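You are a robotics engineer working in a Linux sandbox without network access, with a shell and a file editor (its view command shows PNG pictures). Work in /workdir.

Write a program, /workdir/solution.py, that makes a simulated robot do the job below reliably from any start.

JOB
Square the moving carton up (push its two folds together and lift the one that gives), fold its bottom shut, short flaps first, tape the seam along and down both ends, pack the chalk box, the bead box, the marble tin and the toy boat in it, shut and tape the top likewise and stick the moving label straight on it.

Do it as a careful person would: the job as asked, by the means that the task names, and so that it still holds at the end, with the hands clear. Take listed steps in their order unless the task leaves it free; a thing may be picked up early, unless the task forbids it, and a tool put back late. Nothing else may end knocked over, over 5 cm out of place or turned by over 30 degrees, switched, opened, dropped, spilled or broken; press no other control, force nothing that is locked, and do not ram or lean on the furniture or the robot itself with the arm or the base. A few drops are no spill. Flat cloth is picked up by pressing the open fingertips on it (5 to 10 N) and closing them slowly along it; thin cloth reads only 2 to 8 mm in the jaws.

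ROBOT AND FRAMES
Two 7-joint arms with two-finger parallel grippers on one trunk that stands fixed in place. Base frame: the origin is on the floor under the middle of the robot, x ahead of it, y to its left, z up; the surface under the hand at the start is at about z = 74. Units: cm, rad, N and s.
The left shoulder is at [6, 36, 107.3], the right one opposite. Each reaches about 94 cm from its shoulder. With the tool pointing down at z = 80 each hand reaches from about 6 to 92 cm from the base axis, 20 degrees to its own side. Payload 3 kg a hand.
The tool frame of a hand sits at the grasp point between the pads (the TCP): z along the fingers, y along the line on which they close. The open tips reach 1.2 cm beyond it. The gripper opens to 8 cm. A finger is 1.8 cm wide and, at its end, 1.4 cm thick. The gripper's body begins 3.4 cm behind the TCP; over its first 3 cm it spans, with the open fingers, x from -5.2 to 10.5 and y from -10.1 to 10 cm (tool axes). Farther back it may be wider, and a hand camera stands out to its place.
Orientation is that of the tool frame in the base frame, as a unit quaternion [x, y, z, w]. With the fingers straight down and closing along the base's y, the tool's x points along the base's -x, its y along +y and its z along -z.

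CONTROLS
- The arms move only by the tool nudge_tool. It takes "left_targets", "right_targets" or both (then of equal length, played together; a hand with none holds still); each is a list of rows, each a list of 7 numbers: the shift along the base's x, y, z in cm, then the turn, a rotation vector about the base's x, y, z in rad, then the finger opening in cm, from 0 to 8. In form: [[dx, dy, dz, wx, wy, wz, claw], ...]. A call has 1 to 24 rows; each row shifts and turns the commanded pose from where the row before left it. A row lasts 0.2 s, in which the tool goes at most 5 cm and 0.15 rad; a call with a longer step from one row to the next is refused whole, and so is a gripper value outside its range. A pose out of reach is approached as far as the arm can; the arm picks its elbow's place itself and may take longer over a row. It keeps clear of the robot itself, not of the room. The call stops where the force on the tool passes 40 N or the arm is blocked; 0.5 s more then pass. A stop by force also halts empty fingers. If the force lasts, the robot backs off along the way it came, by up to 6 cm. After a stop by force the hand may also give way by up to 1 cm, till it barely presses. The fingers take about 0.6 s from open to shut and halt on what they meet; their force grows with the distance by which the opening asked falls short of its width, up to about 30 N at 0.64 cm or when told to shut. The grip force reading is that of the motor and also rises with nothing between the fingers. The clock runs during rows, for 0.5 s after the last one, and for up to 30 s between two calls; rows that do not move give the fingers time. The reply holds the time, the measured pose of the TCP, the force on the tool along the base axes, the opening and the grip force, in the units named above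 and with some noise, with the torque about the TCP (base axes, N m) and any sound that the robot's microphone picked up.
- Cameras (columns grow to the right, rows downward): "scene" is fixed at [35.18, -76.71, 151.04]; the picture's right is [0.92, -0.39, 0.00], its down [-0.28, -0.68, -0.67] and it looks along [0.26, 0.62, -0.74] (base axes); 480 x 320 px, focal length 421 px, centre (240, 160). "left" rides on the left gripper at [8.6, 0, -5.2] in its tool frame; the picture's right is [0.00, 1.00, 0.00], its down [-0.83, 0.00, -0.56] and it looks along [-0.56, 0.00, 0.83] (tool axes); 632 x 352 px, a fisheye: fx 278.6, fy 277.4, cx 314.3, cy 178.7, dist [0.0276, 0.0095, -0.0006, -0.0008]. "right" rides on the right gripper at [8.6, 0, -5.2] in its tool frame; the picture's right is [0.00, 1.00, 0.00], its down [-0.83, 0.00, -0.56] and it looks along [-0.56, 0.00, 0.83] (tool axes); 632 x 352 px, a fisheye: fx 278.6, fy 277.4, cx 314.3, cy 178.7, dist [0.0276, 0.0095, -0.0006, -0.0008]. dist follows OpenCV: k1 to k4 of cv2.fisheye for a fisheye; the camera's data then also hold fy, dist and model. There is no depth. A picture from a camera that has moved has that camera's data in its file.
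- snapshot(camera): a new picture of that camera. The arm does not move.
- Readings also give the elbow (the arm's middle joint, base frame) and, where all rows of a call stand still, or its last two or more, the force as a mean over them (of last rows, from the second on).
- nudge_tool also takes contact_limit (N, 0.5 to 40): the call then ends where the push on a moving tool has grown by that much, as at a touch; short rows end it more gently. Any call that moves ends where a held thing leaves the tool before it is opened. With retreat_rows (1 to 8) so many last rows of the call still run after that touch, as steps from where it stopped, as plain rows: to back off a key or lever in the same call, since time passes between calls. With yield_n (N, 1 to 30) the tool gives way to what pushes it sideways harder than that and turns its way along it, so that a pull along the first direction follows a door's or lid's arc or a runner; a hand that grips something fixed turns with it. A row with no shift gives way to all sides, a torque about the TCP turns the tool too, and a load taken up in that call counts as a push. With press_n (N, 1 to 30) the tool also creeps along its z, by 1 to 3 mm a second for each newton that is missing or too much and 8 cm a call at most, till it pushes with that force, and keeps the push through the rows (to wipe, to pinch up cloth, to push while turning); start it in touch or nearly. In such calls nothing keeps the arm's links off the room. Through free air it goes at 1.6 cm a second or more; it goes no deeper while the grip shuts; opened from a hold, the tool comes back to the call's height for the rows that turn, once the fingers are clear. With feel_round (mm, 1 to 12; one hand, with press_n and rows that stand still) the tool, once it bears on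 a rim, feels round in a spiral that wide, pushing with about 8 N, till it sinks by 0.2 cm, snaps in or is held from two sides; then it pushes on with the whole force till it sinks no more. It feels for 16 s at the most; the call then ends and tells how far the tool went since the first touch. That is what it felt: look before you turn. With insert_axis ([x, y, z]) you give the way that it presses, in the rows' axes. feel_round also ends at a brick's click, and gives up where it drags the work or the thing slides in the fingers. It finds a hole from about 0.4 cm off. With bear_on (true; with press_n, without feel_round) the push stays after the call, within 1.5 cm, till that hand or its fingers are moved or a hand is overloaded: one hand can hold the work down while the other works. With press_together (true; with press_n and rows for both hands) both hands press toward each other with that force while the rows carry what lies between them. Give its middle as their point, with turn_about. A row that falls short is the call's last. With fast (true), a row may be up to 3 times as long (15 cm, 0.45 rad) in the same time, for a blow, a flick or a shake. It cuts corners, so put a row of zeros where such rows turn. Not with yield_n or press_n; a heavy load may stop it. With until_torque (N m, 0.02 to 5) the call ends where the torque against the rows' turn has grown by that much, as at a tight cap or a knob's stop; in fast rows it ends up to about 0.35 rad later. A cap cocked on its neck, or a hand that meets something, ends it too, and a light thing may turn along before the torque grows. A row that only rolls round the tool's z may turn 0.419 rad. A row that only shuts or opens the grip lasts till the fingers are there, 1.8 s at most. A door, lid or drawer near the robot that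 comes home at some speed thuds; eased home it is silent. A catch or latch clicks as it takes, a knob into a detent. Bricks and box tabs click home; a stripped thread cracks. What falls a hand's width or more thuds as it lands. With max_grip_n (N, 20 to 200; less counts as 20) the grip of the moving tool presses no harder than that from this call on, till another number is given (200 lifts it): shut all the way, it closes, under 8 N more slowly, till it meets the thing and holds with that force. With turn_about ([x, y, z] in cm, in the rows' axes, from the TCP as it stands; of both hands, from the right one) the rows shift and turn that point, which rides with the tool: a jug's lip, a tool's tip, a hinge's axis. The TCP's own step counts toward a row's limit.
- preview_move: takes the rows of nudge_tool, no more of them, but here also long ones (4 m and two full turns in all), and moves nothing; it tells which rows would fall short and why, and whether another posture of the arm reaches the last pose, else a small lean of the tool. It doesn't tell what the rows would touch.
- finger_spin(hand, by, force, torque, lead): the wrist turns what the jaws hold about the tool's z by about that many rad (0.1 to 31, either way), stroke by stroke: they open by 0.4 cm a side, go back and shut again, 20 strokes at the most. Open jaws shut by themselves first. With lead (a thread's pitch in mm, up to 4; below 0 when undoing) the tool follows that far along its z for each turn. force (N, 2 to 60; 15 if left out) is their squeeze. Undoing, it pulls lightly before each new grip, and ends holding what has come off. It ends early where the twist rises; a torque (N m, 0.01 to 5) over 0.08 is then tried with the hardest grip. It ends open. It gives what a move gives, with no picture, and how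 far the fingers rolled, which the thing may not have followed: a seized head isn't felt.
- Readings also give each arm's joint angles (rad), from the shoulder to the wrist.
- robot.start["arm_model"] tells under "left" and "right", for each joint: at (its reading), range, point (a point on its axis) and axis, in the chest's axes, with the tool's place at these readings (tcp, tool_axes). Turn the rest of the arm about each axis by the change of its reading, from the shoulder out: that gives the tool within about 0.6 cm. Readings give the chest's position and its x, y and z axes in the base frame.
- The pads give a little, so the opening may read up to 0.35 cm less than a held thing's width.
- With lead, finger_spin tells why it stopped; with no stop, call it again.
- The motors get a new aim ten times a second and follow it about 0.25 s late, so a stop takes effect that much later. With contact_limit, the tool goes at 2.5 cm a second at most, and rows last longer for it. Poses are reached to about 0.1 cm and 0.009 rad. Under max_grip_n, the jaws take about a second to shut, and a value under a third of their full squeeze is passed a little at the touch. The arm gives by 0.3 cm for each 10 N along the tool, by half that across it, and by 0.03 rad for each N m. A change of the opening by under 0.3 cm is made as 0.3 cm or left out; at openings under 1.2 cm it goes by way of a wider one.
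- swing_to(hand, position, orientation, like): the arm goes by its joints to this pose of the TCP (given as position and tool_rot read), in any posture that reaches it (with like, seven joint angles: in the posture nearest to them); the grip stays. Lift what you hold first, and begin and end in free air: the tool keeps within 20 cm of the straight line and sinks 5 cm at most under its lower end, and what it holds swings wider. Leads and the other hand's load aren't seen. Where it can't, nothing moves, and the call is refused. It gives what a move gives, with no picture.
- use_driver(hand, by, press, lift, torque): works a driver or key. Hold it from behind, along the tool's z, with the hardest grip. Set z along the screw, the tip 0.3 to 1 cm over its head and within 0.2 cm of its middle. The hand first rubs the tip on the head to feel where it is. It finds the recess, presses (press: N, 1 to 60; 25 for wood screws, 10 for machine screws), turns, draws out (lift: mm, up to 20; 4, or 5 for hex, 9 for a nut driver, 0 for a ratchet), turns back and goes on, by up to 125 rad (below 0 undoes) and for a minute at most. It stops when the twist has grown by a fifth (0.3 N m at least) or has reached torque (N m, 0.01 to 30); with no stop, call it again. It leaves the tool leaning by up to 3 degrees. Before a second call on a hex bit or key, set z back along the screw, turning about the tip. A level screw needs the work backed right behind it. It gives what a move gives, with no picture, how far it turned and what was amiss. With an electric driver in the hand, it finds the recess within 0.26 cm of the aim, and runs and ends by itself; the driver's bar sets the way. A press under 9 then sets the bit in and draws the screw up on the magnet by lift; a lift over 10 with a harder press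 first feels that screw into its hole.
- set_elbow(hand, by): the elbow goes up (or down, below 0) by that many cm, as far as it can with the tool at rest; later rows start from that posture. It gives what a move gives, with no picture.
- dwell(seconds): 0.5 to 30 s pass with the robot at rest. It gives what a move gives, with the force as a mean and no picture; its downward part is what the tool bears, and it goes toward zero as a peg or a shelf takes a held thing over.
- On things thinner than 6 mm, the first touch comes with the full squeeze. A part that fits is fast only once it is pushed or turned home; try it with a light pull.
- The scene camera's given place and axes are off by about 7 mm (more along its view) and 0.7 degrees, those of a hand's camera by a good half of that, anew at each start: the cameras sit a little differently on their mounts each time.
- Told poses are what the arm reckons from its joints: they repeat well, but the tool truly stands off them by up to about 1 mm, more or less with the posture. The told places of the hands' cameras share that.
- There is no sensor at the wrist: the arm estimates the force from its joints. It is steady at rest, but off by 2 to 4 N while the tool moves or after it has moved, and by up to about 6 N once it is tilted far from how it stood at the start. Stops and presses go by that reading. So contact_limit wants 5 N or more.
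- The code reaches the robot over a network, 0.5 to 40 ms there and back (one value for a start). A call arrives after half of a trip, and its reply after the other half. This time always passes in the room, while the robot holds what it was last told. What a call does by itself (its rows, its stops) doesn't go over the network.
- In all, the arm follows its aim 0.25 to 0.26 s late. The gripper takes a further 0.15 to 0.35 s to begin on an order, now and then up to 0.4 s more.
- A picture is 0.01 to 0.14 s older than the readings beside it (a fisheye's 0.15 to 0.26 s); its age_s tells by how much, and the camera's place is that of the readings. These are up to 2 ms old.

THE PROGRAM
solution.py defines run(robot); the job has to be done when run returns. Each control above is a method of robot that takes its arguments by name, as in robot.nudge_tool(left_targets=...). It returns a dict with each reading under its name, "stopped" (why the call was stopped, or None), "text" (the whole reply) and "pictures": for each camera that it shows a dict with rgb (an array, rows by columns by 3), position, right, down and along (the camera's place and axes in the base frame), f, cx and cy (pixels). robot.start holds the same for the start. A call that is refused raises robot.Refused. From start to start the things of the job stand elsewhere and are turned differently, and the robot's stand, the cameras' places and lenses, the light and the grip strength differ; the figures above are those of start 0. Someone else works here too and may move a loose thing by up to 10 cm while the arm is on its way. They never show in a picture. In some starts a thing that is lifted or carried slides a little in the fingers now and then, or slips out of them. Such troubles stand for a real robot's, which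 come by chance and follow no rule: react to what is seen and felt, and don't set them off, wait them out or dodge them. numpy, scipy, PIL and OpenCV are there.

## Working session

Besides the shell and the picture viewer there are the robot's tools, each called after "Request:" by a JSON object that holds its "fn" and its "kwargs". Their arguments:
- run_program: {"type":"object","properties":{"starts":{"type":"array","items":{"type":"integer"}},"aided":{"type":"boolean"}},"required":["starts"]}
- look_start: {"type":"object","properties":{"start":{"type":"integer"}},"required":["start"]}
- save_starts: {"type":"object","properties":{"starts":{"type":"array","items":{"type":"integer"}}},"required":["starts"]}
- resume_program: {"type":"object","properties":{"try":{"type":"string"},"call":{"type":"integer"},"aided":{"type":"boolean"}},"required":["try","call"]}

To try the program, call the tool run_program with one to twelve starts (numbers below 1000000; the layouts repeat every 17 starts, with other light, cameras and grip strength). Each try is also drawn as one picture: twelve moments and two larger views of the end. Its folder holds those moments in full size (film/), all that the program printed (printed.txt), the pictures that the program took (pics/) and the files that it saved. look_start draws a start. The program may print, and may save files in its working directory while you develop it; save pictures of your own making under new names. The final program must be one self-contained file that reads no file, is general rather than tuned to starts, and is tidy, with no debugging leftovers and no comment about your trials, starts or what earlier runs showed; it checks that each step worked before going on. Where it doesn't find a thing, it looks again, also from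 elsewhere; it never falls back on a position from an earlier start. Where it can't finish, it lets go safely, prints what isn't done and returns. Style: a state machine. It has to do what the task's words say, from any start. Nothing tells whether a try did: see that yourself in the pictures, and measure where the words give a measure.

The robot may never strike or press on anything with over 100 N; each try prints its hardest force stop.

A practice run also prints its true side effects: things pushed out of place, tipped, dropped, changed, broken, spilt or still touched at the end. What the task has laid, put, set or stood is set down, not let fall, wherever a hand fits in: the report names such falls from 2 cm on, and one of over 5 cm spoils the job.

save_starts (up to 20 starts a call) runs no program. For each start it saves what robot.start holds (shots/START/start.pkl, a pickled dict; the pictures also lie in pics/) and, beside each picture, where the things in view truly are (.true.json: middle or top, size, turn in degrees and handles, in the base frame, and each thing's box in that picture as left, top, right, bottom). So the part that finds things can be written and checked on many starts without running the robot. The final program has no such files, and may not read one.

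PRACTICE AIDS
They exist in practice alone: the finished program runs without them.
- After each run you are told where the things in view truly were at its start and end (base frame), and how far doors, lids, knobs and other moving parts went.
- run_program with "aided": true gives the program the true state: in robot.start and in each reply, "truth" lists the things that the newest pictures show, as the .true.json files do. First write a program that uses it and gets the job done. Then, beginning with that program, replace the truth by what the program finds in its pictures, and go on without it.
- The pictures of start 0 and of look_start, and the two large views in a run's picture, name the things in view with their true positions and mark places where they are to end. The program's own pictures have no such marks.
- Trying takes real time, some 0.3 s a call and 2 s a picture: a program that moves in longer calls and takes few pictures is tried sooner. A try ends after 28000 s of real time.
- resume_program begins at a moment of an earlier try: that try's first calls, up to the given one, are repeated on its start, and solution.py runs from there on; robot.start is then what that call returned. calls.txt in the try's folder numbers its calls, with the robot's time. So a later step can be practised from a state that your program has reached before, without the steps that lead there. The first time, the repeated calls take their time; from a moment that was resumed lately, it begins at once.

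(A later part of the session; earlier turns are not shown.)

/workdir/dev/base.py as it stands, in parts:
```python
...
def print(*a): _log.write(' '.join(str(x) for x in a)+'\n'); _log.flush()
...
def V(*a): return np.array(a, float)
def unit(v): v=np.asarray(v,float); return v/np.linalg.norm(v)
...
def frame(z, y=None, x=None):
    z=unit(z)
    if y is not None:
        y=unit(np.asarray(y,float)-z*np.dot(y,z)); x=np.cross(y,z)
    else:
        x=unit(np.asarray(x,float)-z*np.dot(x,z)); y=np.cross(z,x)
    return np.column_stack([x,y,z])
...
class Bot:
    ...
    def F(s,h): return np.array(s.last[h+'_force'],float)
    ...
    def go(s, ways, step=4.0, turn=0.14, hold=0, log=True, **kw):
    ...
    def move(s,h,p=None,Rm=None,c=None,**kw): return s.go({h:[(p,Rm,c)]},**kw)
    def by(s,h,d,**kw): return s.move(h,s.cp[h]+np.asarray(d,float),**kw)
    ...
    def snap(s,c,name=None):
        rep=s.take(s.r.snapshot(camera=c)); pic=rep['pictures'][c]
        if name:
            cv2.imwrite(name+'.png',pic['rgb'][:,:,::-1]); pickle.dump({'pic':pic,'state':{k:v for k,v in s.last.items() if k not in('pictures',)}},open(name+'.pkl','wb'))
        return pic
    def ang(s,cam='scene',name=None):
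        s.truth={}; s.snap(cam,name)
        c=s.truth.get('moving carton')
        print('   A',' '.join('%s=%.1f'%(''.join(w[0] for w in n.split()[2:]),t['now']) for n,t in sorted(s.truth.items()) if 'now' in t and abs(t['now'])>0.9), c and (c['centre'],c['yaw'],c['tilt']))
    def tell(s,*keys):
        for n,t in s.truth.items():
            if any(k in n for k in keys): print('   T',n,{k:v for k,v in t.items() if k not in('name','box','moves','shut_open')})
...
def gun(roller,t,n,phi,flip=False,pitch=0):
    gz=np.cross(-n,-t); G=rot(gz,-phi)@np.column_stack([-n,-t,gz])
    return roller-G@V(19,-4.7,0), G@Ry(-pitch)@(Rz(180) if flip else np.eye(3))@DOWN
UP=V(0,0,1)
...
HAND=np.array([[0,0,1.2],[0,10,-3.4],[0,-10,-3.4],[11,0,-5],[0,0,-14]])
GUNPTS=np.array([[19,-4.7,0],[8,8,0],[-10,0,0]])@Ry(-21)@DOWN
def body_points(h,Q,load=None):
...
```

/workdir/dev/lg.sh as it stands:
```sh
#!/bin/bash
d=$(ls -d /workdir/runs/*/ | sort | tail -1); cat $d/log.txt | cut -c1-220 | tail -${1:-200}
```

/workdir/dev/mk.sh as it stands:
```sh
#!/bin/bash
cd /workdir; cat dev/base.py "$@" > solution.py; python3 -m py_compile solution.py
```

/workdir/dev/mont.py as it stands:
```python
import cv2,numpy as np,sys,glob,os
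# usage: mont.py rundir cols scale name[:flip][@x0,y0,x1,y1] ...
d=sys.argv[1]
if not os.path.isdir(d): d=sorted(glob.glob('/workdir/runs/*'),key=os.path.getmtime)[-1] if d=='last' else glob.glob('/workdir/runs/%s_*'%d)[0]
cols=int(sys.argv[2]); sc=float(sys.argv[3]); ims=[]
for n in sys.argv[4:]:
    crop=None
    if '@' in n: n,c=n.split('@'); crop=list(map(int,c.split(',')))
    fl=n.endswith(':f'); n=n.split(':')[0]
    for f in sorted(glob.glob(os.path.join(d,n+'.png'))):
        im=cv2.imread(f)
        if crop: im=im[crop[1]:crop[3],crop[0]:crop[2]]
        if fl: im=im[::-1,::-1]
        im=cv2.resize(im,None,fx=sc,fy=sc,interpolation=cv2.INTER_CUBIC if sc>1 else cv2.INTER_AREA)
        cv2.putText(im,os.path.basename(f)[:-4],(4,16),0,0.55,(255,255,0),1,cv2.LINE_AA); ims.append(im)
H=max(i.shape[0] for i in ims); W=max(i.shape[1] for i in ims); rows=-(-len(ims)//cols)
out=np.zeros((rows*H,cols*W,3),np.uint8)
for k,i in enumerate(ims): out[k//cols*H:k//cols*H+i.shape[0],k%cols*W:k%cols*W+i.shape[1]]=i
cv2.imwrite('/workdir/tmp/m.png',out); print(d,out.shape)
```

Request:
{"fn": "resume_program", "kwargs": {"try": "030_start5", "call": 209, "aided": true}}

```text
start 5: the program ran to its end; ended at 421 s after 17 calls; force stops 0; side effects: carton back bottom is still touched; carton front bottom is still touched; tape gun is still touched; picture: runs/031_start5/film.png
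truly, at the start (base frame, cm): moving carton middle [53.4, -5.2, 74.2], turned -92.0 degrees; chalk box middle [66.5, 39.9, 76.4], turned 172.0 degrees; moving carton inside top [48.9, -5.1, 81.8], turned -92.0 degrees; bead box middle [44.7, 33.2, 76.8], turned 172.0 degrees; marble tin middle [54.9, 32.6, 76.8], turned 85.0 degrees; toy boat middle [51.0, 41.6, 77.0], turned 171.0 degrees; moving label middle [63.4, -58.9, 82.6], turned -91.0 degrees; moving carton back top flap middle [61.8, -20.5, 75.1], turned to 0.0 degrees (shut 90.0, open 0.0); moving carton back wall middle [52.9, -20.2, 75.1], turned to 178.0 degrees (shut 90.0, open 0.0); red tape gun middle [56.6, -42.5, 78.0], turned -1.0 degrees; moving carton back bottom flap middle [44.0, -20.0, 75.1], turned to 0.0 degrees (shut 90.0, open 0.0); moving carton front top flap middle [62.2, -5.5, 74.2], turned to 0.0 degrees (shut 90.0, open 0.0); small yellow play board middle [56.1, 31.1, 74.5], turned 85.0 degrees; moving carton left top flap middle [62.0, -2.0, 74.8], turned to 0.0 degrees (shut 90.0, open 0.0); moving carton left wall middle [53.5, -1.7, 74.8], turned to 2.0 degrees (shut 90.0, open 0.0); small brown play board middle [56.6, -51.0, 74.5], turned -91.0 degrees
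truly, at the end (base frame, cm): moving carton middle [47.0, -6.8, 86.6], turned -45.0 degrees; chalk box middle [66.5, 39.9, 76.4], turned 172.0 degrees; moving carton inside top [52.4, -1.4, 91.1], turned -45.0 degrees; moving label middle [63.4, -58.9, 82.6], turned -91.0 degrees; moving carton left bottom flap middle [47.2, 3.8, 91.3], turned to 90.0 degrees (shut 90.0, open 0.0); moving carton left wall middle [44.5, 6.5, 86.6], turned to 89.9 degrees (shut 90.0, open 0.0); red tape gun middle [57.2, -6.2, 108.1], turned -45.0 degrees; moving carton back bottom flap middle [55.1, 1.4, 91.7], turned to 90.3 degrees (shut 90.0, open 0.0); moving carton front bottom flap middle [49.7, -4.1, 91.7], turned to 90.3 degrees (shut 90.0, open 0.0); moving carton back wall middle [57.8, 4.1, 86.6], turned to 90.1 degrees (shut 90.0, open 0.0); moving carton right bottom flap middle [57.6, -6.6, 91.3], turned to 90.0 degrees (shut 90.0, open 0.0); moving carton left top flap middle [44.5, 6.5, 78.1], turned to -0.0 degrees (shut 90.0, open 0.0); moving carton front top flap middle [47.0, -6.8, 77.8], turned to 0.9 degrees (shut 90.0, open 0.0); moving carton right wall middle [60.3, -9.3, 86.6], turned to 89.9 degrees (shut 90.0, open 0.0); moving carton right top flap middle [60.3, -9.3, 78.1], turned to -0.0 degrees (shut 90.0, open 0.0); small yellow play board middle [56.1, 31.1, 74.5], turned 85.0 degrees
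truly, parts that move: moving carton back top flap turns from 90 (shut) to 0 (open) degrees: 0 at the start, 0 to 1.9 on the way, 1.9 at the end; moving carton back wall turns from 90 (shut) to 0 (open) degrees: 178 at the start, 90.1 to 178 on the way, 90.1 at the end; moving carton back bottom flap turns from 90 (shut) to 0 (open) degrees: 0 at the start, 0 to 90.3 on the way, 90.3 at the end; moving carton front top flap turns from 90 (shut) to 0 (open) degrees: 0 at the start, 0 to 1.4 on the way, 0.9 at the end; moving carton left top flap turns from 90 (shut) to 0 (open) degrees: 0 at the start, 0 to 0 on the way, -0 at the end; moving carton left wall turns from 90 (shut) to 0 (open) degrees: 2 at the start, 2 to 89.9 on the way, 89.9 at the end; moving carton left bottom flap turns from 90 (shut) to 0 (open) degrees: 86.5 at the start, 86.5 to 90 on the way, 90 at the end; moving carton right bottom flap turns from 90 (shut) to 0 (open) degrees: 86.7 at the start, 86.7 to 90 on the way, 90 at the end
```

```bash
cd /workdir; dev/lg.sh; python3 dev/mont.py last 3 1 a b c d r l; tail -1 $(ls -d runs/*/ | tail -1)/calls.txt
```

```text
#1 L[47.1 4.0 93.3] e[0.0 0.0 0.3] F[-0.2 3.5 27.9] o6.8
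#2 R[63.6 -12.7 105.6] e[-0.0 0.1 0.1] F[0.8 1.7 -2.2] o2.2
      at (-14, -6, 8) Fa 0.6 Fb 1.8 Fz -2.2 tq -0.28
   A bbf=90.3 btf=1.9 bw=90.1 fbf=90.3 lbf=90.0 rbf=90.0 rw=89.9 ([46.9, -6.8, 86.6], -45.0, 90)
   T red tape gun {'centre': [65.3, -14.3, 100.7], 'size': [30.7, 12.5, 5.8], 'yaw': -46.0, 'tilt': 90, 'foot_top_z': [84.7, 116.8], 'handles': [[63.2, -12.2, 109.7]]}
#4 R[63.0 -12.0 105.6] e[-0.0 0.0 0.1] F[0.5 2.3 -2.3] o2.2
      at (-13, -6, 8) Fa 1.3 Fb 2.0 Fz -2.3 tq -0.22
#5 R[62.6 -11.8 105.6] e[-0.0 -0.0 0.1] F[0.3 1.3 -3.8] o2.2
      at (-12.6, -6, 8) Fa 0.7 Fb 1.1 Fz -3.8 tq -0.40
#6 R[62.4 -11.5 105.5] e[-0.0 -0.0 0.0] F[0.6 1.1 -1.2] o2.2
      at (-12.2, -6, 8) Fa 0.4 Fb 1.2 Fz -1.2 tq -0.25
#7 R[62.1 -11.2 105.6] e[-0.1 -0.0 0.1] F[1.0 2.2 -2.6] o2.2
      at (-11.8, -6, 8) Fa 0.8 Fb 2.3 Fz -2.6 tq -0.34
#8 R[62.1 -11.2 108.6] e[-0.0 0.0 0.0] F[-0.2 2.6 -3.3] o2.2
      at (-11.8, -3, 8) Fa 2.0 Fb 1.7 Fz -3.3 tq -0.36
   A bbf=90.3 btf=1.9 bw=90.1 fbf=90.3 lbf=90.0 rbf=90.0 rw=89.9 ([47.0, -6.8, 86.6], -45.0, 90)
   T red tape gun {'centre': [63.8, -12.8, 103.7], 'size': [30.7, 12.5, 5.8], 'yaw': -46.0, 'tilt': 90, 'foot_top_z': [87.6, 119.8], 'handles': [[61.7, -10.7, 112.7]]}
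#10 R[62.1 -11.2 111.1] e[-0.1 -0.0 0.1] F[1.2 2.3 -2.0] o2.2
      at (-11.8, -0.5, 8) Fa 0.8 Fb 2.5 Fz -2.0 tq -0.21
#11 R[59.4 -8.4 112.8] e[-0.0 0.0 0.1] F[1.5 0.3 -2.8] o2.2
      at (-10, 1.1, 14) Fa -0.8 Fb 1.3 Fz -2.8 tq -0.13
   A bbf=90.3 btf=1.9 bw=90.1 fbf=90.3 lbf=90.0 rbf=90.0 rw=89.9 ([47.0, -6.8, 86.6], -45.0, 90)
   T red tape gun {'centre': [61.4, -10.4, 108.2], 'size': [30.7, 12.5, 5.8], 'yaw': -46.0, 'tilt': 90, 'foot_top_z': [91.8, 124.6], 'handles': [[58.7, -7.6, 116.9]]}
#13 R[57.3 -6.3 112.7] e[-0.0 0.0 0.0] F[1.2 0.9 -2.4] o2.2
      at (-7, 1.1, 14) Fa -0.2 Fb 1.5 Fz -2.4 tq -0.23
#14 R[55.2 -4.2 112.7] e[0.0 0.0 -0.0] F[0.7 1.3 -3.6] o2.2
      at (-4, 1.1, 14) Fa 0.4 Fb 1.4 Fz -3.6 tq -0.28
   A bbf=90.3 btf=1.9 bw=90.1 fbf=90.3 lbf=90.0 rbf=90.0 rw=89.9 ([47.0, -6.8, 86.6], -45.0, 90)
   T red tape gun {'centre': [57.2, -6.2, 108.1], 'size': [30.7, 12.5, 5.8], 'yaw': -45.0, 'tilt': 90, 'foot_top_z': [91.8, 124.5], 'handles': [[54.4, -3.4, 116.8]]}
/workdir/runs/031_start5 (704, 1896, 3)
226 420.6 s snapshot
```

View /workdir/tmp/m.png

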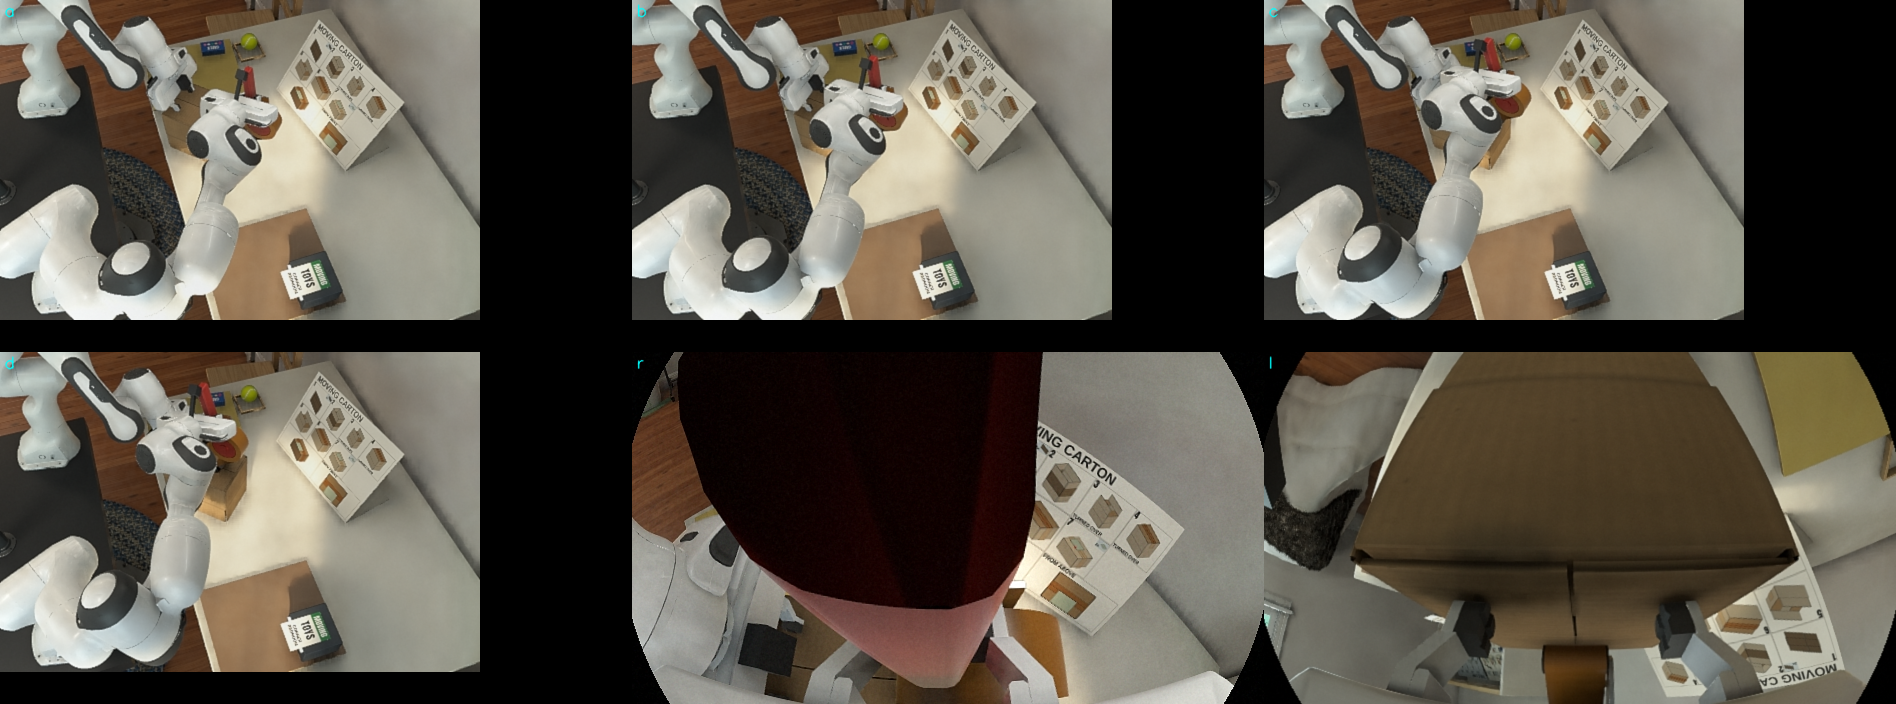

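```bash
cd /workdir; sed -i 's/V(19,-4.7,0)/V(19.05,-3.3,0)/; s/\[19,-4.7,0\]/[19,-3.3,0]/' dev/base.py dev/tools.py
cat > dev/e1.py <<'EOF'
def run(robot):
    b=Bot(robot); b.claw={L:7,R:0}
    A=unit([-1,1,0]); B=unit([1,1,0]); O=V(52.35,-1.4,92.05)
    g=lambda a,z,ps:gun(O+a*A+z*UP,A,UP,-ps,pitch=21)
    def at(*w,step=.5,cam='scene',name=None):
        b.go({R:[g(*x) for x in w]},step=step,hold=3,log=False); F=b.F(R); print('      at',w[-1],'Fa %.1f Fb %.1f Fz %.1f'%(F@A,F@B,F[2]),'tq %.2f'%(V(*b.last['right_wrist_torque'])@B),b.rep['stopped'] or '',b.rep.get('sound',''))
        if name: b.ang(cam,name); b.tell('gun')
    b.by(L,-.4*UP,hold=2)
    at((-16,0,3),(-14,-6,3),step=3)
    for a in (-13,-12.6,-12.3,-12.0): at((a,-6,3))
    at((-12,-3,3),name='b'); at((-12,-.5,3))
    at((-11.8,.4,5),(-11,1,8),(-10,1.1,10),name='c')
    at((-7,1.1,10)); at((-4,1.1,10),name='d'); b.snap(R,'r'); b.snap(L,'l')
EOF
dev/mk.sh dev/e1.py
```

```text
(no output)
```

Request:
{"fn": "resume_program", "kwargs": {"try": "030_start5", "call": 209, "aided": true}}

```text
start 5: the program ran to its end; ended at 421 s after 16 calls; force stops 0; side effects: carton back bottom is still touched; carton front bottom is still touched; tape gun is still touched; picture: runs/032_start5/film.png
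truly, at the start (base frame, cm): moving carton middle [53.4, -5.2, 74.2], turned -92.0 degrees; chalk box middle [66.5, 39.9, 76.4], turned 172.0 degrees; moving carton inside top [48.9, -5.1, 81.8], turned -92.0 degrees; bead box middle [44.7, 33.2, 76.8], turned 172.0 degrees; marble tin middle [54.9, 32.6, 76.8], turned 85.0 degrees; toy boat middle [51.0, 41.6, 77.0], turned 171.0 degrees; moving label middle [63.4, -58.9, 82.6], turned -91.0 degrees; moving carton back top flap middle [61.8, -20.5, 75.1], turned to 0.0 degrees (shut 90.0, open 0.0); moving carton back wall middle [52.9, -20.2, 75.1], turned to 178.0 degrees (shut 90.0, open 0.0); red tape gun middle [56.6, -42.5, 78.0], turned -1.0 degrees; moving carton back bottom flap middle [44.0, -20.0, 75.1], turned to 0.0 degrees (shut 90.0, open 0.0); moving carton front top flap middle [62.2, -5.5, 74.2], turned to 0.0 degrees (shut 90.0, open 0.0); small yellow play board middle [56.1, 31.1, 74.5], turned 85.0 degrees; moving carton left top flap middle [62.0, -2.0, 74.8], turned to 0.0 degrees (shut 90.0, open 0.0); moving carton left wall middle [53.5, -1.7, 74.8], turned to 2.0 degrees (shut 90.0, open 0.0); small brown play board middle [56.6, -51.0, 74.5], turned -91.0 degrees
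truly, at the end (base frame, cm): moving carton middle [46.9, -6.8, 86.6], turned -45.0 degrees; chalk box middle [66.5, 39.9, 76.4], turned 172.0 degrees; moving carton inside top [52.3, -1.4, 91.1], turned -45.0 degrees; moving label middle [63.4, -58.9, 82.6], turned -91.0 degrees; moving carton left bottom flap middle [47.1, 3.8, 91.3], turned to 90.0 degrees (shut 90.0, open 0.0); moving carton left wall middle [44.4, 6.5, 86.6], turned to 89.9 degrees (shut 90.0, open 0.0); red tape gun middle [56.9, -6.0, 107.8], turned -46.0 degrees; moving carton back bottom flap middle [55.1, 1.3, 91.7], turned to 90.3 degrees (shut 90.0, open 0.0); moving carton front bottom flap middle [49.6, -4.1, 91.7], turned to 90.3 degrees (shut 90.0, open 0.0); moving carton back wall middle [57.8, 4.0, 86.6], turned to 90.1 degrees (shut 90.0, open 0.0); moving carton right bottom flap middle [57.5, -6.6, 91.3], turned to 90.0 degrees (shut 90.0, open 0.0); moving carton left top flap middle [44.4, 6.5, 78.1], turned to -0.0 degrees (shut 90.0, open 0.0); moving carton front top flap middle [47.0, -6.8, 77.8], turned to 1.2 degrees (shut 90.0, open 0.0); moving carton right wall middle [60.3, -9.3, 86.6], turned to 89.9 degrees (shut 90.0, open 0.0); moving carton right top flap middle [60.3, -9.3, 78.1], turned to -0.0 degrees (shut 90.0, open 0.0); small yellow play board middle [56.1, 31.1, 74.5], turned 85.0 degrees
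truly, parts that move: moving carton back top flap turns from 90 (shut) to 0 (open) degrees: 0 at the start, 0 to 0 on the way, 0 at the end; moving carton back wall turns from 90 (shut) to 0 (open) degrees: 178 at the start, 90.1 to 178 on the way, 90.1 at the end; moving carton back bottom flap turns from 90 (shut) to 0 (open) degrees: 0 at the start, 0 to 90.3 on the way, 90.3 at the end; moving carton front top flap turns from 90 (shut) to 0 (open) degrees: 0 at the start, 0 to 1.4 on the way, 1.2 at the end; moving carton left top flap turns from 90 (shut) to 0 (open) degrees: 0 at the start, 0 to 0 on the way, -0 at the end; moving carton left wall turns from 90 (shut) to 0 (open) degrees: 2 at the start, 2 to 89.9 on the way, 89.9 at the end; moving carton left bottom flap turns from 90 (shut) to 0 (open) degrees: 89.5 at the start, 89.5 to 90 on the way, 90 at the end; moving carton front bottom flap turns from 90 (shut) to 0 (open) degrees: 87.8 at the start, 87.8 to 90.3 on the way, 90.3 at the end
```

```bash
cd /workdir; dev/lg.sh; python3 dev/mont.py last 3 1 d r l; tail -1 $(ls -d runs/*/ | tail -1)/calls.txt
```

```text
#1 L[47.0 4.0 93.3] e[0.0 0.0 0.2] F[4.2 1.1 21.5] o6.8
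      at (-14, -6, 3) Fa 0.6 Fb 1.3 Fz -1.7 tq -0.33  
      at (-13, -6, 3) Fa 0.8 Fb 1.0 Fz -2.9 tq -0.27  
      at (-12.6, -6, 3) Fa 0.8 Fb 1.1 Fz -3.1 tq -0.47  
      at (-12.3, -6, 3) Fa -1.1 Fb 2.3 Fz -1.5 tq -0.77  
      at (-12.0, -6, 3) Fa -2.1 Fb 0.4 Fz -1.5 tq -0.93  
      at (-12, -3, 3) Fa -1.8 Fb 2.8 Fz -3.5 tq -0.84  
   A bbf=90.3 bw=90.1 fbf=90.3 ftf=1.4 lbf=90.0 lw=89.9 rw=89.9 ([46.9, -6.9, 86.6], -45.0, 90)
   T red tape gun {'centre': [64.0, -13.0, 103.2], 'size': [30.7, 12.5, 5.8], 'yaw': -45.0, 'tilt': 90, 'foot_top_z': [87.4, 119.0], 'handles': [[62.2, -11.3, 112.4]]}
      at (-12, -0.5, 3) Fa -1.6 Fb 2.1 Fz -2.7 tq -0.88  
      at (-10, 1.1, 10) Fa -0.6 Fb 0.9 Fz 0.1 tq -0.19  
   A bbf=90.3 bw=90.1 fbf=90.3 ftf=1.2 lbf=90.0 lw=89.9 rw=89.9 ([46.9, -6.9, 86.6], -45.0, 90)
   T red tape gun {'centre': [61.1, -10.2, 107.8], 'size': [30.7, 12.5, 5.8], 'yaw': -46.0, 'tilt': 90, 'foot_top_z': [91.6, 124.0], 'handles': [[58.8, -7.9, 116.8]]}
      at (-7, 1.1, 10) Fa 1.6 Fb 1.9 Fz 4.9 tq -0.52  
      at (-4, 1.1, 10) Fa -0.4 Fb 1.1 Fz 4.3 tq -0.48  
   A bbf=90.3 bw=90.1 fbf=90.3 ftf=1.2 lbf=90.0 lw=89.9 rbf=90.0 ([46.9, -6.8, 86.6], -45.0, 90)
   T red tape gun {'centre': [56.9, -6.0, 107.8], 'size': [30.7, 12.5, 5.8], 'yaw': -46.0, 'tilt': 90, 'foot_top_z': [91.6, 124.1], 'handles': [[54.5, -3.6, 116.7]]}
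/workdir/runs/032_start5 (352, 1896, 3)
225 420.6 s snapshot
```

View /workdir/tmp/m.png

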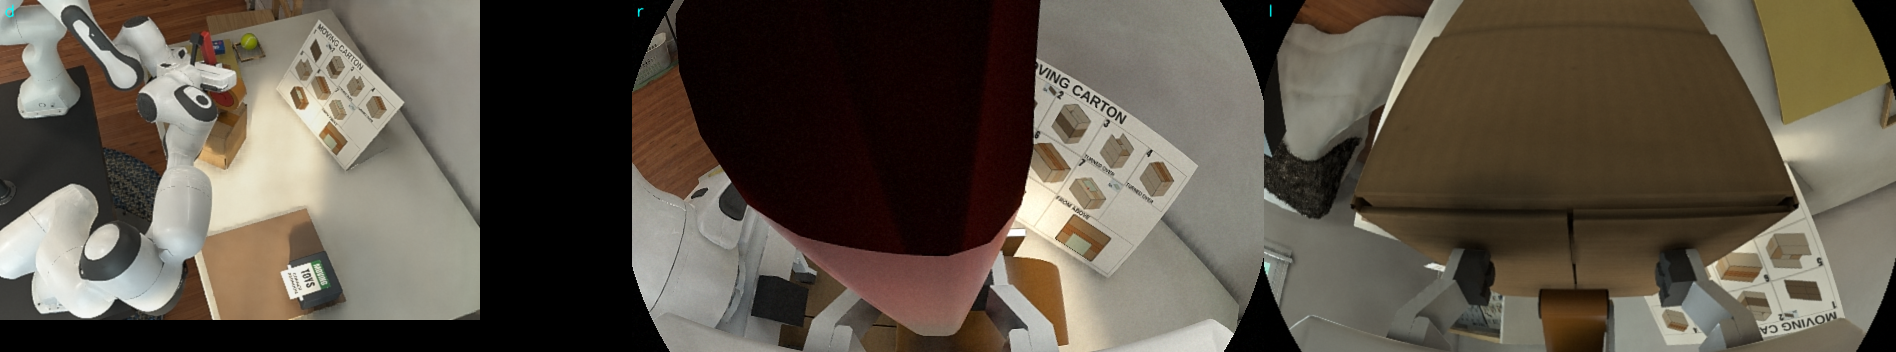

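```bash
cd /workdir; ls runs/032_start5/film; python3 dev/mont.py last 2 5 d@170,70,290,180 c@170,70,290,180
```

```text
00_398s.png
01_398s.png
02_410s.png
03_410s.png
04_410s.png
05_416s.png
06_416s.png
07_420s.png
08_420s.png
09_420s.png
10_421s.png
11_421s.png
/workdir/runs/032_start5 (550, 1200, 3)
```

View /workdir/tmp/m.png

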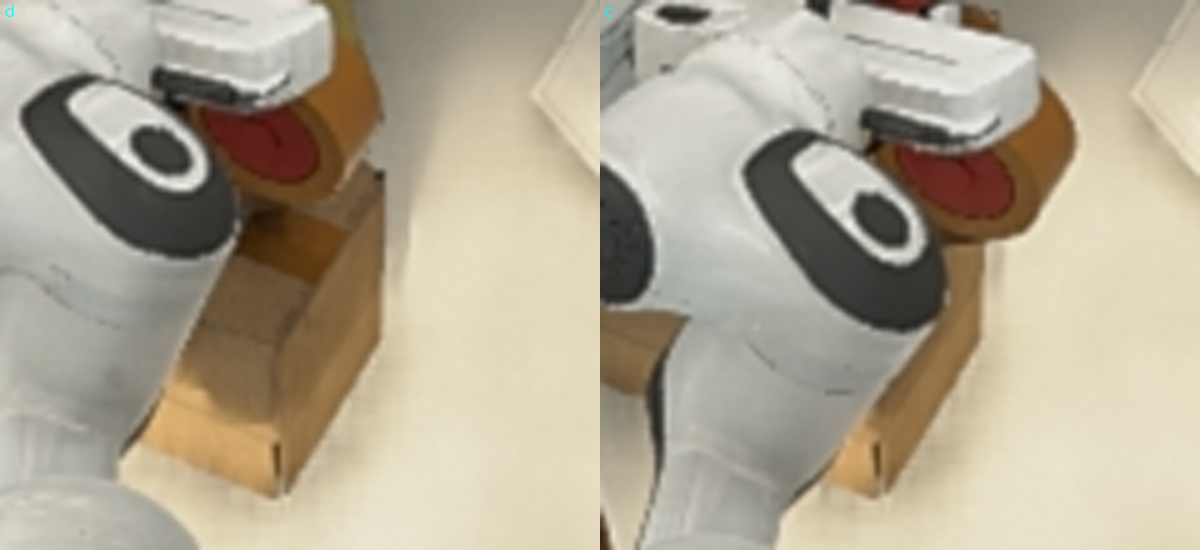

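View /workdir/runs/032_start5/film.png

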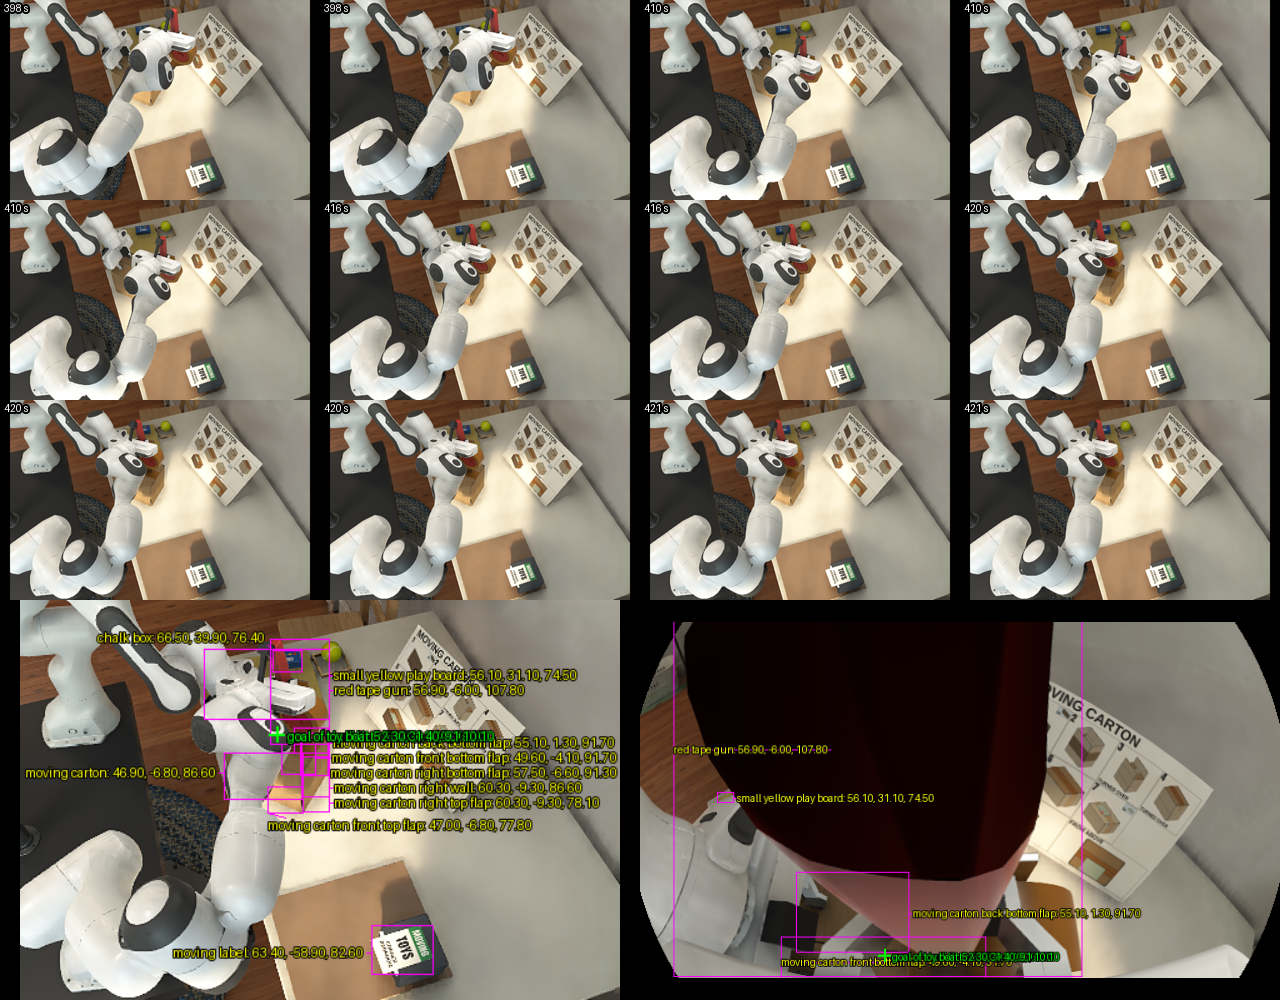

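```bash
cd /workdir; cat > dev/g.py <<'EOF'
A=unit([-1,1,0]); B=unit([1,1,0]); O=V(52.35,-1.4,92.05)
W=lambda a,bb,z:O+a*A+bb*B+z*UP
g=lambda a,z,ps:gun(O+a*A+z*UP,A,UP,-ps,pitch=21)
def mk_at(b):
    def at(*w,step=.5,cam='scene',name=None):
        b.go({R:[g(*x) for x in w]},step=step,turn=.05,hold=3,log=False); F=b.F(R); print('      at',w[-1],'Fa %.1f Fb %.1f Fz %.1f'%(F@A,F@B,F[2]),'tq %.2f'%(V(*b.last['right_wrist_torque'])@B),[l for l in b.rep['text'].split('\n') if not l.startswith(('t:','left_','right_','chest','left joints','right joints','stops so far'))] or '')
        if name: b.ang(cam,name)
    return at
EOF
cat > dev/e1.py <<'EOF'
def run(robot):
    b=Bot(robot); b.claw={L:7,R:0}; at=mk_at(b); b.showq=True
    b.by(L,3*UP+3*A,step=1,hold=2); b.ang()
    b.by(L,4*UP+6*A+16*B)
    Rs=frame(-UP-.3*B,x=B); b.move(L,W(4,18,8),Rs); b.move(L,W(-8,18,8),Rs); b.snap(L,'l0')
    at((0,1.1,14),(5,1.1,22),name='a'); at((9,1.1,30),name='b'); b.snap(L,'l1')
    b.move(L,W(-22,10,8),Rs); b.snap(L,'l2')
EOF
dev/mk.sh dev/g.py dev/e1.py
```

```text
(no output)
```

Request:
{"fn": "resume_program", "kwargs": {"try": "032_start5", "call": 225, "aided": true}}

```text
start 5: the program ran to its end; ended at 441 s after 14 calls; force stops 0; side effects: tape gun is still touched; picture: runs/033_start5/film.png
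truly, at the start (base frame, cm): moving carton middle [53.4, -5.2, 74.2], turned -92.0 degrees; chalk box middle [66.5, 39.9, 76.4], turned 172.0 degrees; moving carton inside top [48.9, -5.1, 81.8], turned -92.0 degrees; bead box middle [44.7, 33.2, 76.8], turned 172.0 degrees; marble tin middle [54.9, 32.6, 76.8], turned 85.0 degrees; toy boat middle [51.0, 41.6, 77.0], turned 171.0 degrees; moving label middle [63.4, -58.9, 82.6], turned -91.0 degrees; moving carton back top flap middle [61.8, -20.5, 75.1], turned to 0.0 degrees (shut 90.0, open 0.0); moving carton back wall middle [52.9, -20.2, 75.1], turned to 178.0 degrees (shut 90.0, open 0.0); red tape gun middle [56.6, -42.5, 78.0], turned -1.0 degrees; moving carton back bottom flap middle [44.0, -20.0, 75.1], turned to 0.0 degrees (shut 90.0, open 0.0); moving carton front top flap middle [62.2, -5.5, 74.2], turned to 0.0 degrees (shut 90.0, open 0.0); small yellow play board middle [56.1, 31.1, 74.5], turned 85.0 degrees; moving carton left top flap middle [62.0, -2.0, 74.8], turned to 0.0 degrees (shut 90.0, open 0.0); moving carton left wall middle [53.5, -1.7, 74.8], turned to 2.0 degrees (shut 90.0, open 0.0); small brown play board middle [56.6, -51.0, 74.5], turned -91.0 degrees
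truly, at the end (base frame, cm): moving carton middle [46.9, -6.9, 86.6], turned -45.0 degrees; chalk box middle [66.5, 39.9, 76.4], turned 172.0 degrees; moving carton inside top [52.3, -1.4, 91.1], turned -45.0 degrees; bead box middle [44.7, 33.2, 76.8], turned 172.0 degrees; marble tin middle [54.9, 32.6, 76.8], turned 85.0 degrees; toy boat middle [51.0, 41.6, 77.0], turned 171.0 degrees; moving label middle [63.4, -58.9, 82.6], turned -91.0 degrees; red tape gun middle [44.3, 6.7, 107.8], turned -45.0 degrees; moving carton back bottom flap middle [55.0, 1.3, 91.7], turned to 90.3 degrees (shut 90.0, open 0.0); moving carton back wall middle [57.7, 4.0, 86.6], turned to 90.1 degrees (shut 90.0, open 0.0); moving carton right bottom flap middle [57.5, -6.6, 91.3], turned to 90.0 degrees (shut 90.0, open 0.0); moving carton right wall middle [60.2, -9.3, 86.6], turned to 89.9 degrees (shut 90.0, open 0.0); moving carton left bottom flap middle [47.1, 3.8, 91.3], turned to 90.0 degrees (shut 90.0, open 0.0); moving carton front bottom flap middle [49.6, -4.1, 91.7], turned to 90.3 degrees (shut 90.0, open 0.0); moving carton left wall middle [44.4, 6.5, 86.6], turned to 89.9 degrees (shut 90.0, open 0.0); moving carton back top flap middle [57.7, 4.0, 77.8], turned to 1.4 degrees (shut 90.0, open 0.0)
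truly, parts that move: moving carton back top flap turns from 90 (shut) to 0 (open) degrees: 0 at the start, 0 to 1.4 on the way, 1.4 at the end; moving carton back wall turns from 90 (shut) to 0 (open) degrees: 178 at the start, 90.1 to 178 on the way, 90.1 at the end; moving carton back bottom flap turns from 90 (shut) to 0 (open) degrees: 0 at the start, 0 to 90.3 on the way, 90.3 at the end; moving carton front top flap turns from 90 (shut) to 0 (open) degrees: 0 at the start, 0 to 1.4 on the way, 1.3 at the end; moving carton left top flap turns from 90 (shut) to 0 (open) degrees: 0 at the start, 0 to 0 on the way, -0 at the end; moving carton left wall turns from 90 (shut) to 0 (open) degrees: 2 at the start, 2 to 89.9 on the way, 89.9 at the end; moving carton left bottom flap turns from 90 (shut) to 0 (open) degrees: 89.5 at the start, 89.5 to 90 on the way, 90 at the end; moving carton front bottom flap turns from 90 (shut) to 0 (open) degrees: 87.8 at the start, 87.8 to 90.3 on the way, 90.3 at the end
```

```bash
cd /workdir; dev/lg.sh; python3 dev/mont.py last 2 1.5 l0 l1 l2 b; tail -1 $(ls -d runs/*/ | tail -1)/calls.txt
```

```text
#1 L[44.8 6.1 95.8] e[-0.1 -0.0 -0.5] F[2.4 1.5 0.7] o7.0 q[1.5 -0.1 -0.9 2.7 -0.2 0.1 -0.0]
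   A bbf=90.3 bw=90.1 fbf=90.3 ftf=1.3 lbf=90.0 lw=89.9 rbf=90.0 ([46.9, -6.9, 86.6], -45.0, 90)
#3 L[51.8 21.7 99.8] e[-0.2 0.0 -0.5] F[-0.4 0.2 0.5] o7.0 q[1.3 -0.4 -1.1 2.6 -0.4 0.3 -0.3]
#4 L[62.0 14.1 99.6] e[-0.2 -0.1 -0.5] F[0.3 3.6 1.1] o7.0 q[2.4 -0.8 -1.8 1.8 -0.5 1.2 -1.6]
#5 L[70.6 5.6 99.5] e[-0.2 -0.1 -0.5] F[0.8 3.0 1.1] o7.0 q[2.8 -1.0 -2.0 1.2 -0.6 1.4 -1.6]
      at (5, 1.1, 22) Fa 0.5 Fb 1.3 Fz 5.5 tq -0.71 ['heard: rip']
   A bbf=90.3 btf=1.4 bw=90.1 fbf=90.3 lbf=90.0 rbf=90.0 rw=89.9 ([46.9, -6.9, 86.6], -45.0, 90)
      at (9, 1.1, 30) Fa -0.4 Fb 1.1 Fz 2.5 tq -0.58 ['heard: rip, rip']
   A bbf=90.3 btf=1.4 bw=90.1 fbf=90.3 lbf=90.0 rbf=90.0 rw=89.9 ([46.9, -6.9, 86.6], -45.0, 90)
#13 L[71.2 3.3 99.6] e[0.0 0.0 0.0] F[-0.6 3.1 2.3] o7.0 q[2.9 -1.3 -1.6 1.1 -1.1 1.6 -1.5]
    left hand out of reach, approached as far as the arm can: row 1 (row 1: joint 1 at its end (1 is at the shoulder); short by 0.8 cm and 0.0 rad)
/workdir/runs/033_start5 (1056, 1896, 3)
239 440.6 s snapshot
```

View /workdir/tmp/m.png

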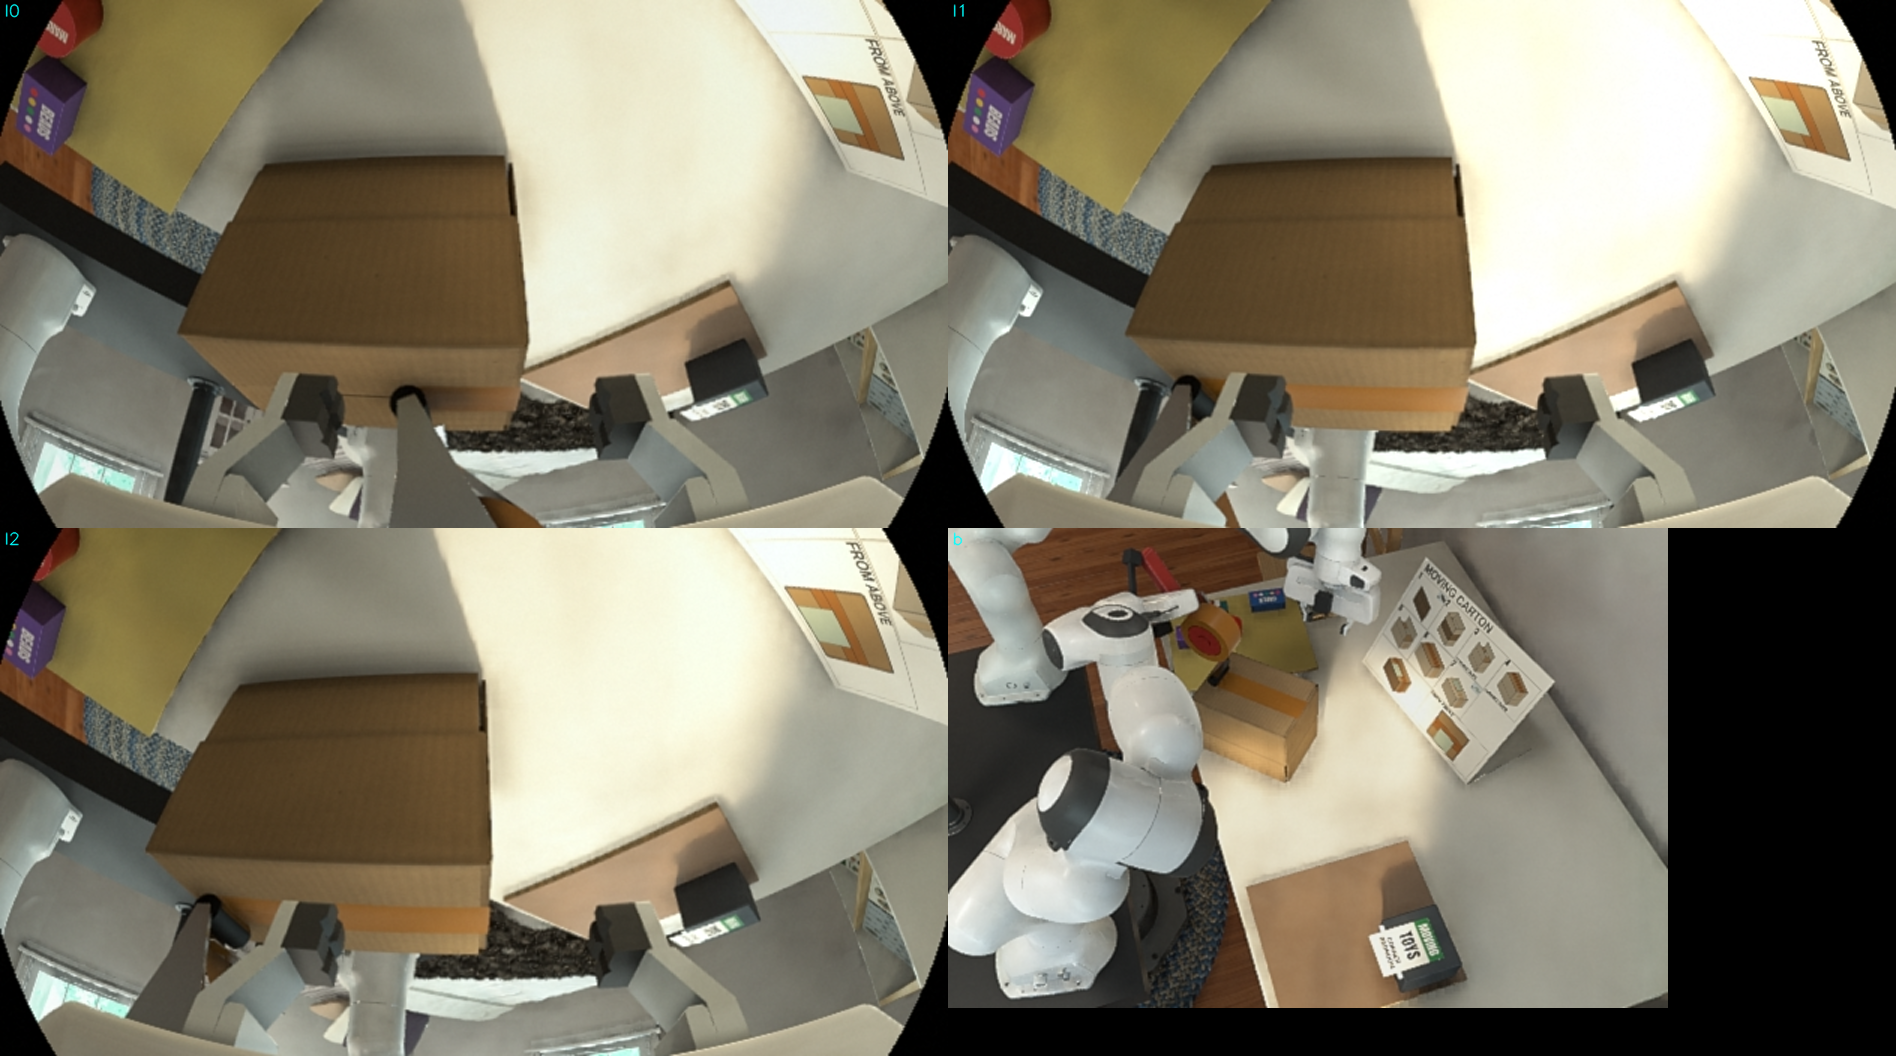

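```bash
cd /workdir; cat > dev/e1.py <<'EOF'
def run(robot):
    b=Bot(robot); b.claw={L:7,R:0}; at=mk_at(b)
    print([k for k in b.last if not k.startswith(('left','right'))])
    Rs=frame(-UP-.3*B,x=B); RH=frame(-UP+.2*A,x=A)
    b.move(L,W(0,14,10),Rs); b.move(L,W(-5,0,8),RH); b.move(L,W(-5,0,2),RH)
    b.move(L,W(-5,0,.5),RH,step=.3,hold=3); b.snap(L,'l0')
    at((11,1.1,45)); at((11.9,.7,55),(12.3,0,62),name='a')
    at((12.2,-1,62)); at((12.1,-3,62)); at((12.1,-6,62),name='b'); b.snap(L,'l1')
    for ps in (55,50,45,40,35): at((12.2,-6,ps))
    at((16,-6,35),name='c'); at((18,4,35),name='d',step=1.5); print({k:v for k,v in b.last.items() if not k.startswith(('left','right','truth','pic','text','arm'))})
    b.by(L,10*UP); b.move(L,W(6,0,10),frame(-UP-.3*A,x=A)); b.snap(L,'l2')
EOF
dev/mk.sh dev/g.py dev/e1.py
```

```text
(no output)
```

Request:
{"fn": "resume_program", "kwargs": {"try": "033_start5", "call": 237, "aided": true}}

```text
start 5: the program ran to its end; ended at 484 s after 26 calls; force stops 0; side effects: tape gun is still touched; picture: runs/034_start5/film.png
truly, at the start (base frame, cm): moving carton middle [53.4, -5.2, 74.2], turned -92.0 degrees; chalk box middle [66.5, 39.9, 76.4], turned 172.0 degrees; moving carton inside top [48.9, -5.1, 81.8], turned -92.0 degrees; bead box middle [44.7, 33.2, 76.8], turned 172.0 degrees; marble tin middle [54.9, 32.6, 76.8], turned 85.0 degrees; toy boat middle [51.0, 41.6, 77.0], turned 171.0 degrees; moving label middle [63.4, -58.9, 82.6], turned -91.0 degrees; moving carton back top flap middle [61.8, -20.5, 75.1], turned to 0.0 degrees (shut 90.0, open 0.0); moving carton back wall middle [52.9, -20.2, 75.1], turned to 178.0 degrees (shut 90.0, open 0.0); red tape gun middle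 [56.6, -42.5, 78.0], turned -1.0 degrees; moving carton back bottom flap middle [44.0, -20.0, 75.1], turned to 0.0 degrees (shut 90.0, open 0.0); moving carton front top flap middle [62.2, -5.5, 74.2], turned to 0.0 degrees (shut 90.0, open 0.0); small yellow play board middle [56.1, 31.1, 74.5], turned 85.0 degrees; moving carton left top flap middle [62.0, -2.0, 74.8], turned to 0.0 degrees (shut 90.0, open 0.0); moving carton left wall middle [53.5, -1.7, 74.8], turned to 2.0 degrees (shut 90.0, open 0.0); small brown play board middle [56.6, -51.0, 74.5], turned -91.0 degrees
truly, at the end (base frame, cm): moving carton middle [47.6, -7.7, 86.6], turned -44.0 degrees; chalk box middle [66.5, 39.9, 76.4], turned 172.0 degrees; moving carton inside top [52.9, -2.1, 91.1], turned -44.0 degrees; bead box middle [44.7, 33.2, 76.8], turned 172.0 degrees; marble tin middle [54.9, 32.6, 76.8], turned 85.0 degrees; toy boat middle [51.0, 41.6, 77.0], turned 171.0 degrees; moving label middle [63.4, -58.9, 82.6], turned -91.0 degrees; red tape gun middle [35.8, 13.0, 110.4], turned -75.0 degrees; moving carton back bottom flap middle [55.6, 0.7, 91.7], turned to 90.2 degrees (shut 90.0, open 0.0); moving carton front bottom flap middle [50.3, -4.9, 91.7], turned to 90.2 degrees (shut 90.0, open 0.0); moving carton left bottom flap middle [47.6, 3.0, 91.3], turned to 89.9 degrees (shut 90.0, open 0.0); moving carton right bottom flap middle [58.3, -7.2, 91.3], turned to 89.9 degrees (shut 90.0, open 0.0); moving carton back wall middle [58.2, 3.5, 86.6], turned to 90.1 degrees (shut 90.0, open 0.0); moving carton left wall middle [44.9, 5.6, 86.6], turned to 89.9 degrees (shut 90.0, open 0.0); moving carton right wall middle [61.1, -9.8, 86.6], turned to 89.9 degrees (shut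 90.0, open 0.0); moving carton left top flap middle [44.9, 5.6, 78.2], turned to -0.0 degrees (shut 90.0, open 0.0)
truly, parts that move: moving carton back top flap turns from 90 (shut) to 0 (open) degrees: 0 at the start, 0 to 1.4 on the way, 1.4 at the end; moving carton back wall turns from 90 (shut) to 0 (open) degrees: 178 at the start, 90.1 to 178 on the way, 90.1 at the end; moving carton back bottom flap turns from 90 (shut) to 0 (open) degrees: 0 at the start, 0 to 90.3 on the way, 90.2 at the end; moving carton front top flap turns from 90 (shut) to 0 (open) degrees: 0 at the start, 0 to 1.3 on the way, 1.3 at the end; moving carton left top flap turns from 90 (shut) to 0 (open) degrees: 0 at the start, 0 to 0 on the way, -0 at the end; moving carton left wall turns from 90 (shut) to 0 (open) degrees: 2 at the start, 2 to 89.9 on the way, 89.9 at the end; moving carton left bottom flap turns from 90 (shut) to 0 (open) degrees: 90 at the start, 89.9 to 90 on the way, 89.9 at the end; moving carton front bottom flap turns from 90 (shut) to 0 (open) degrees: 90.3 at the start, 90.2 to 90.3 on the way, 90.2 at the end
```

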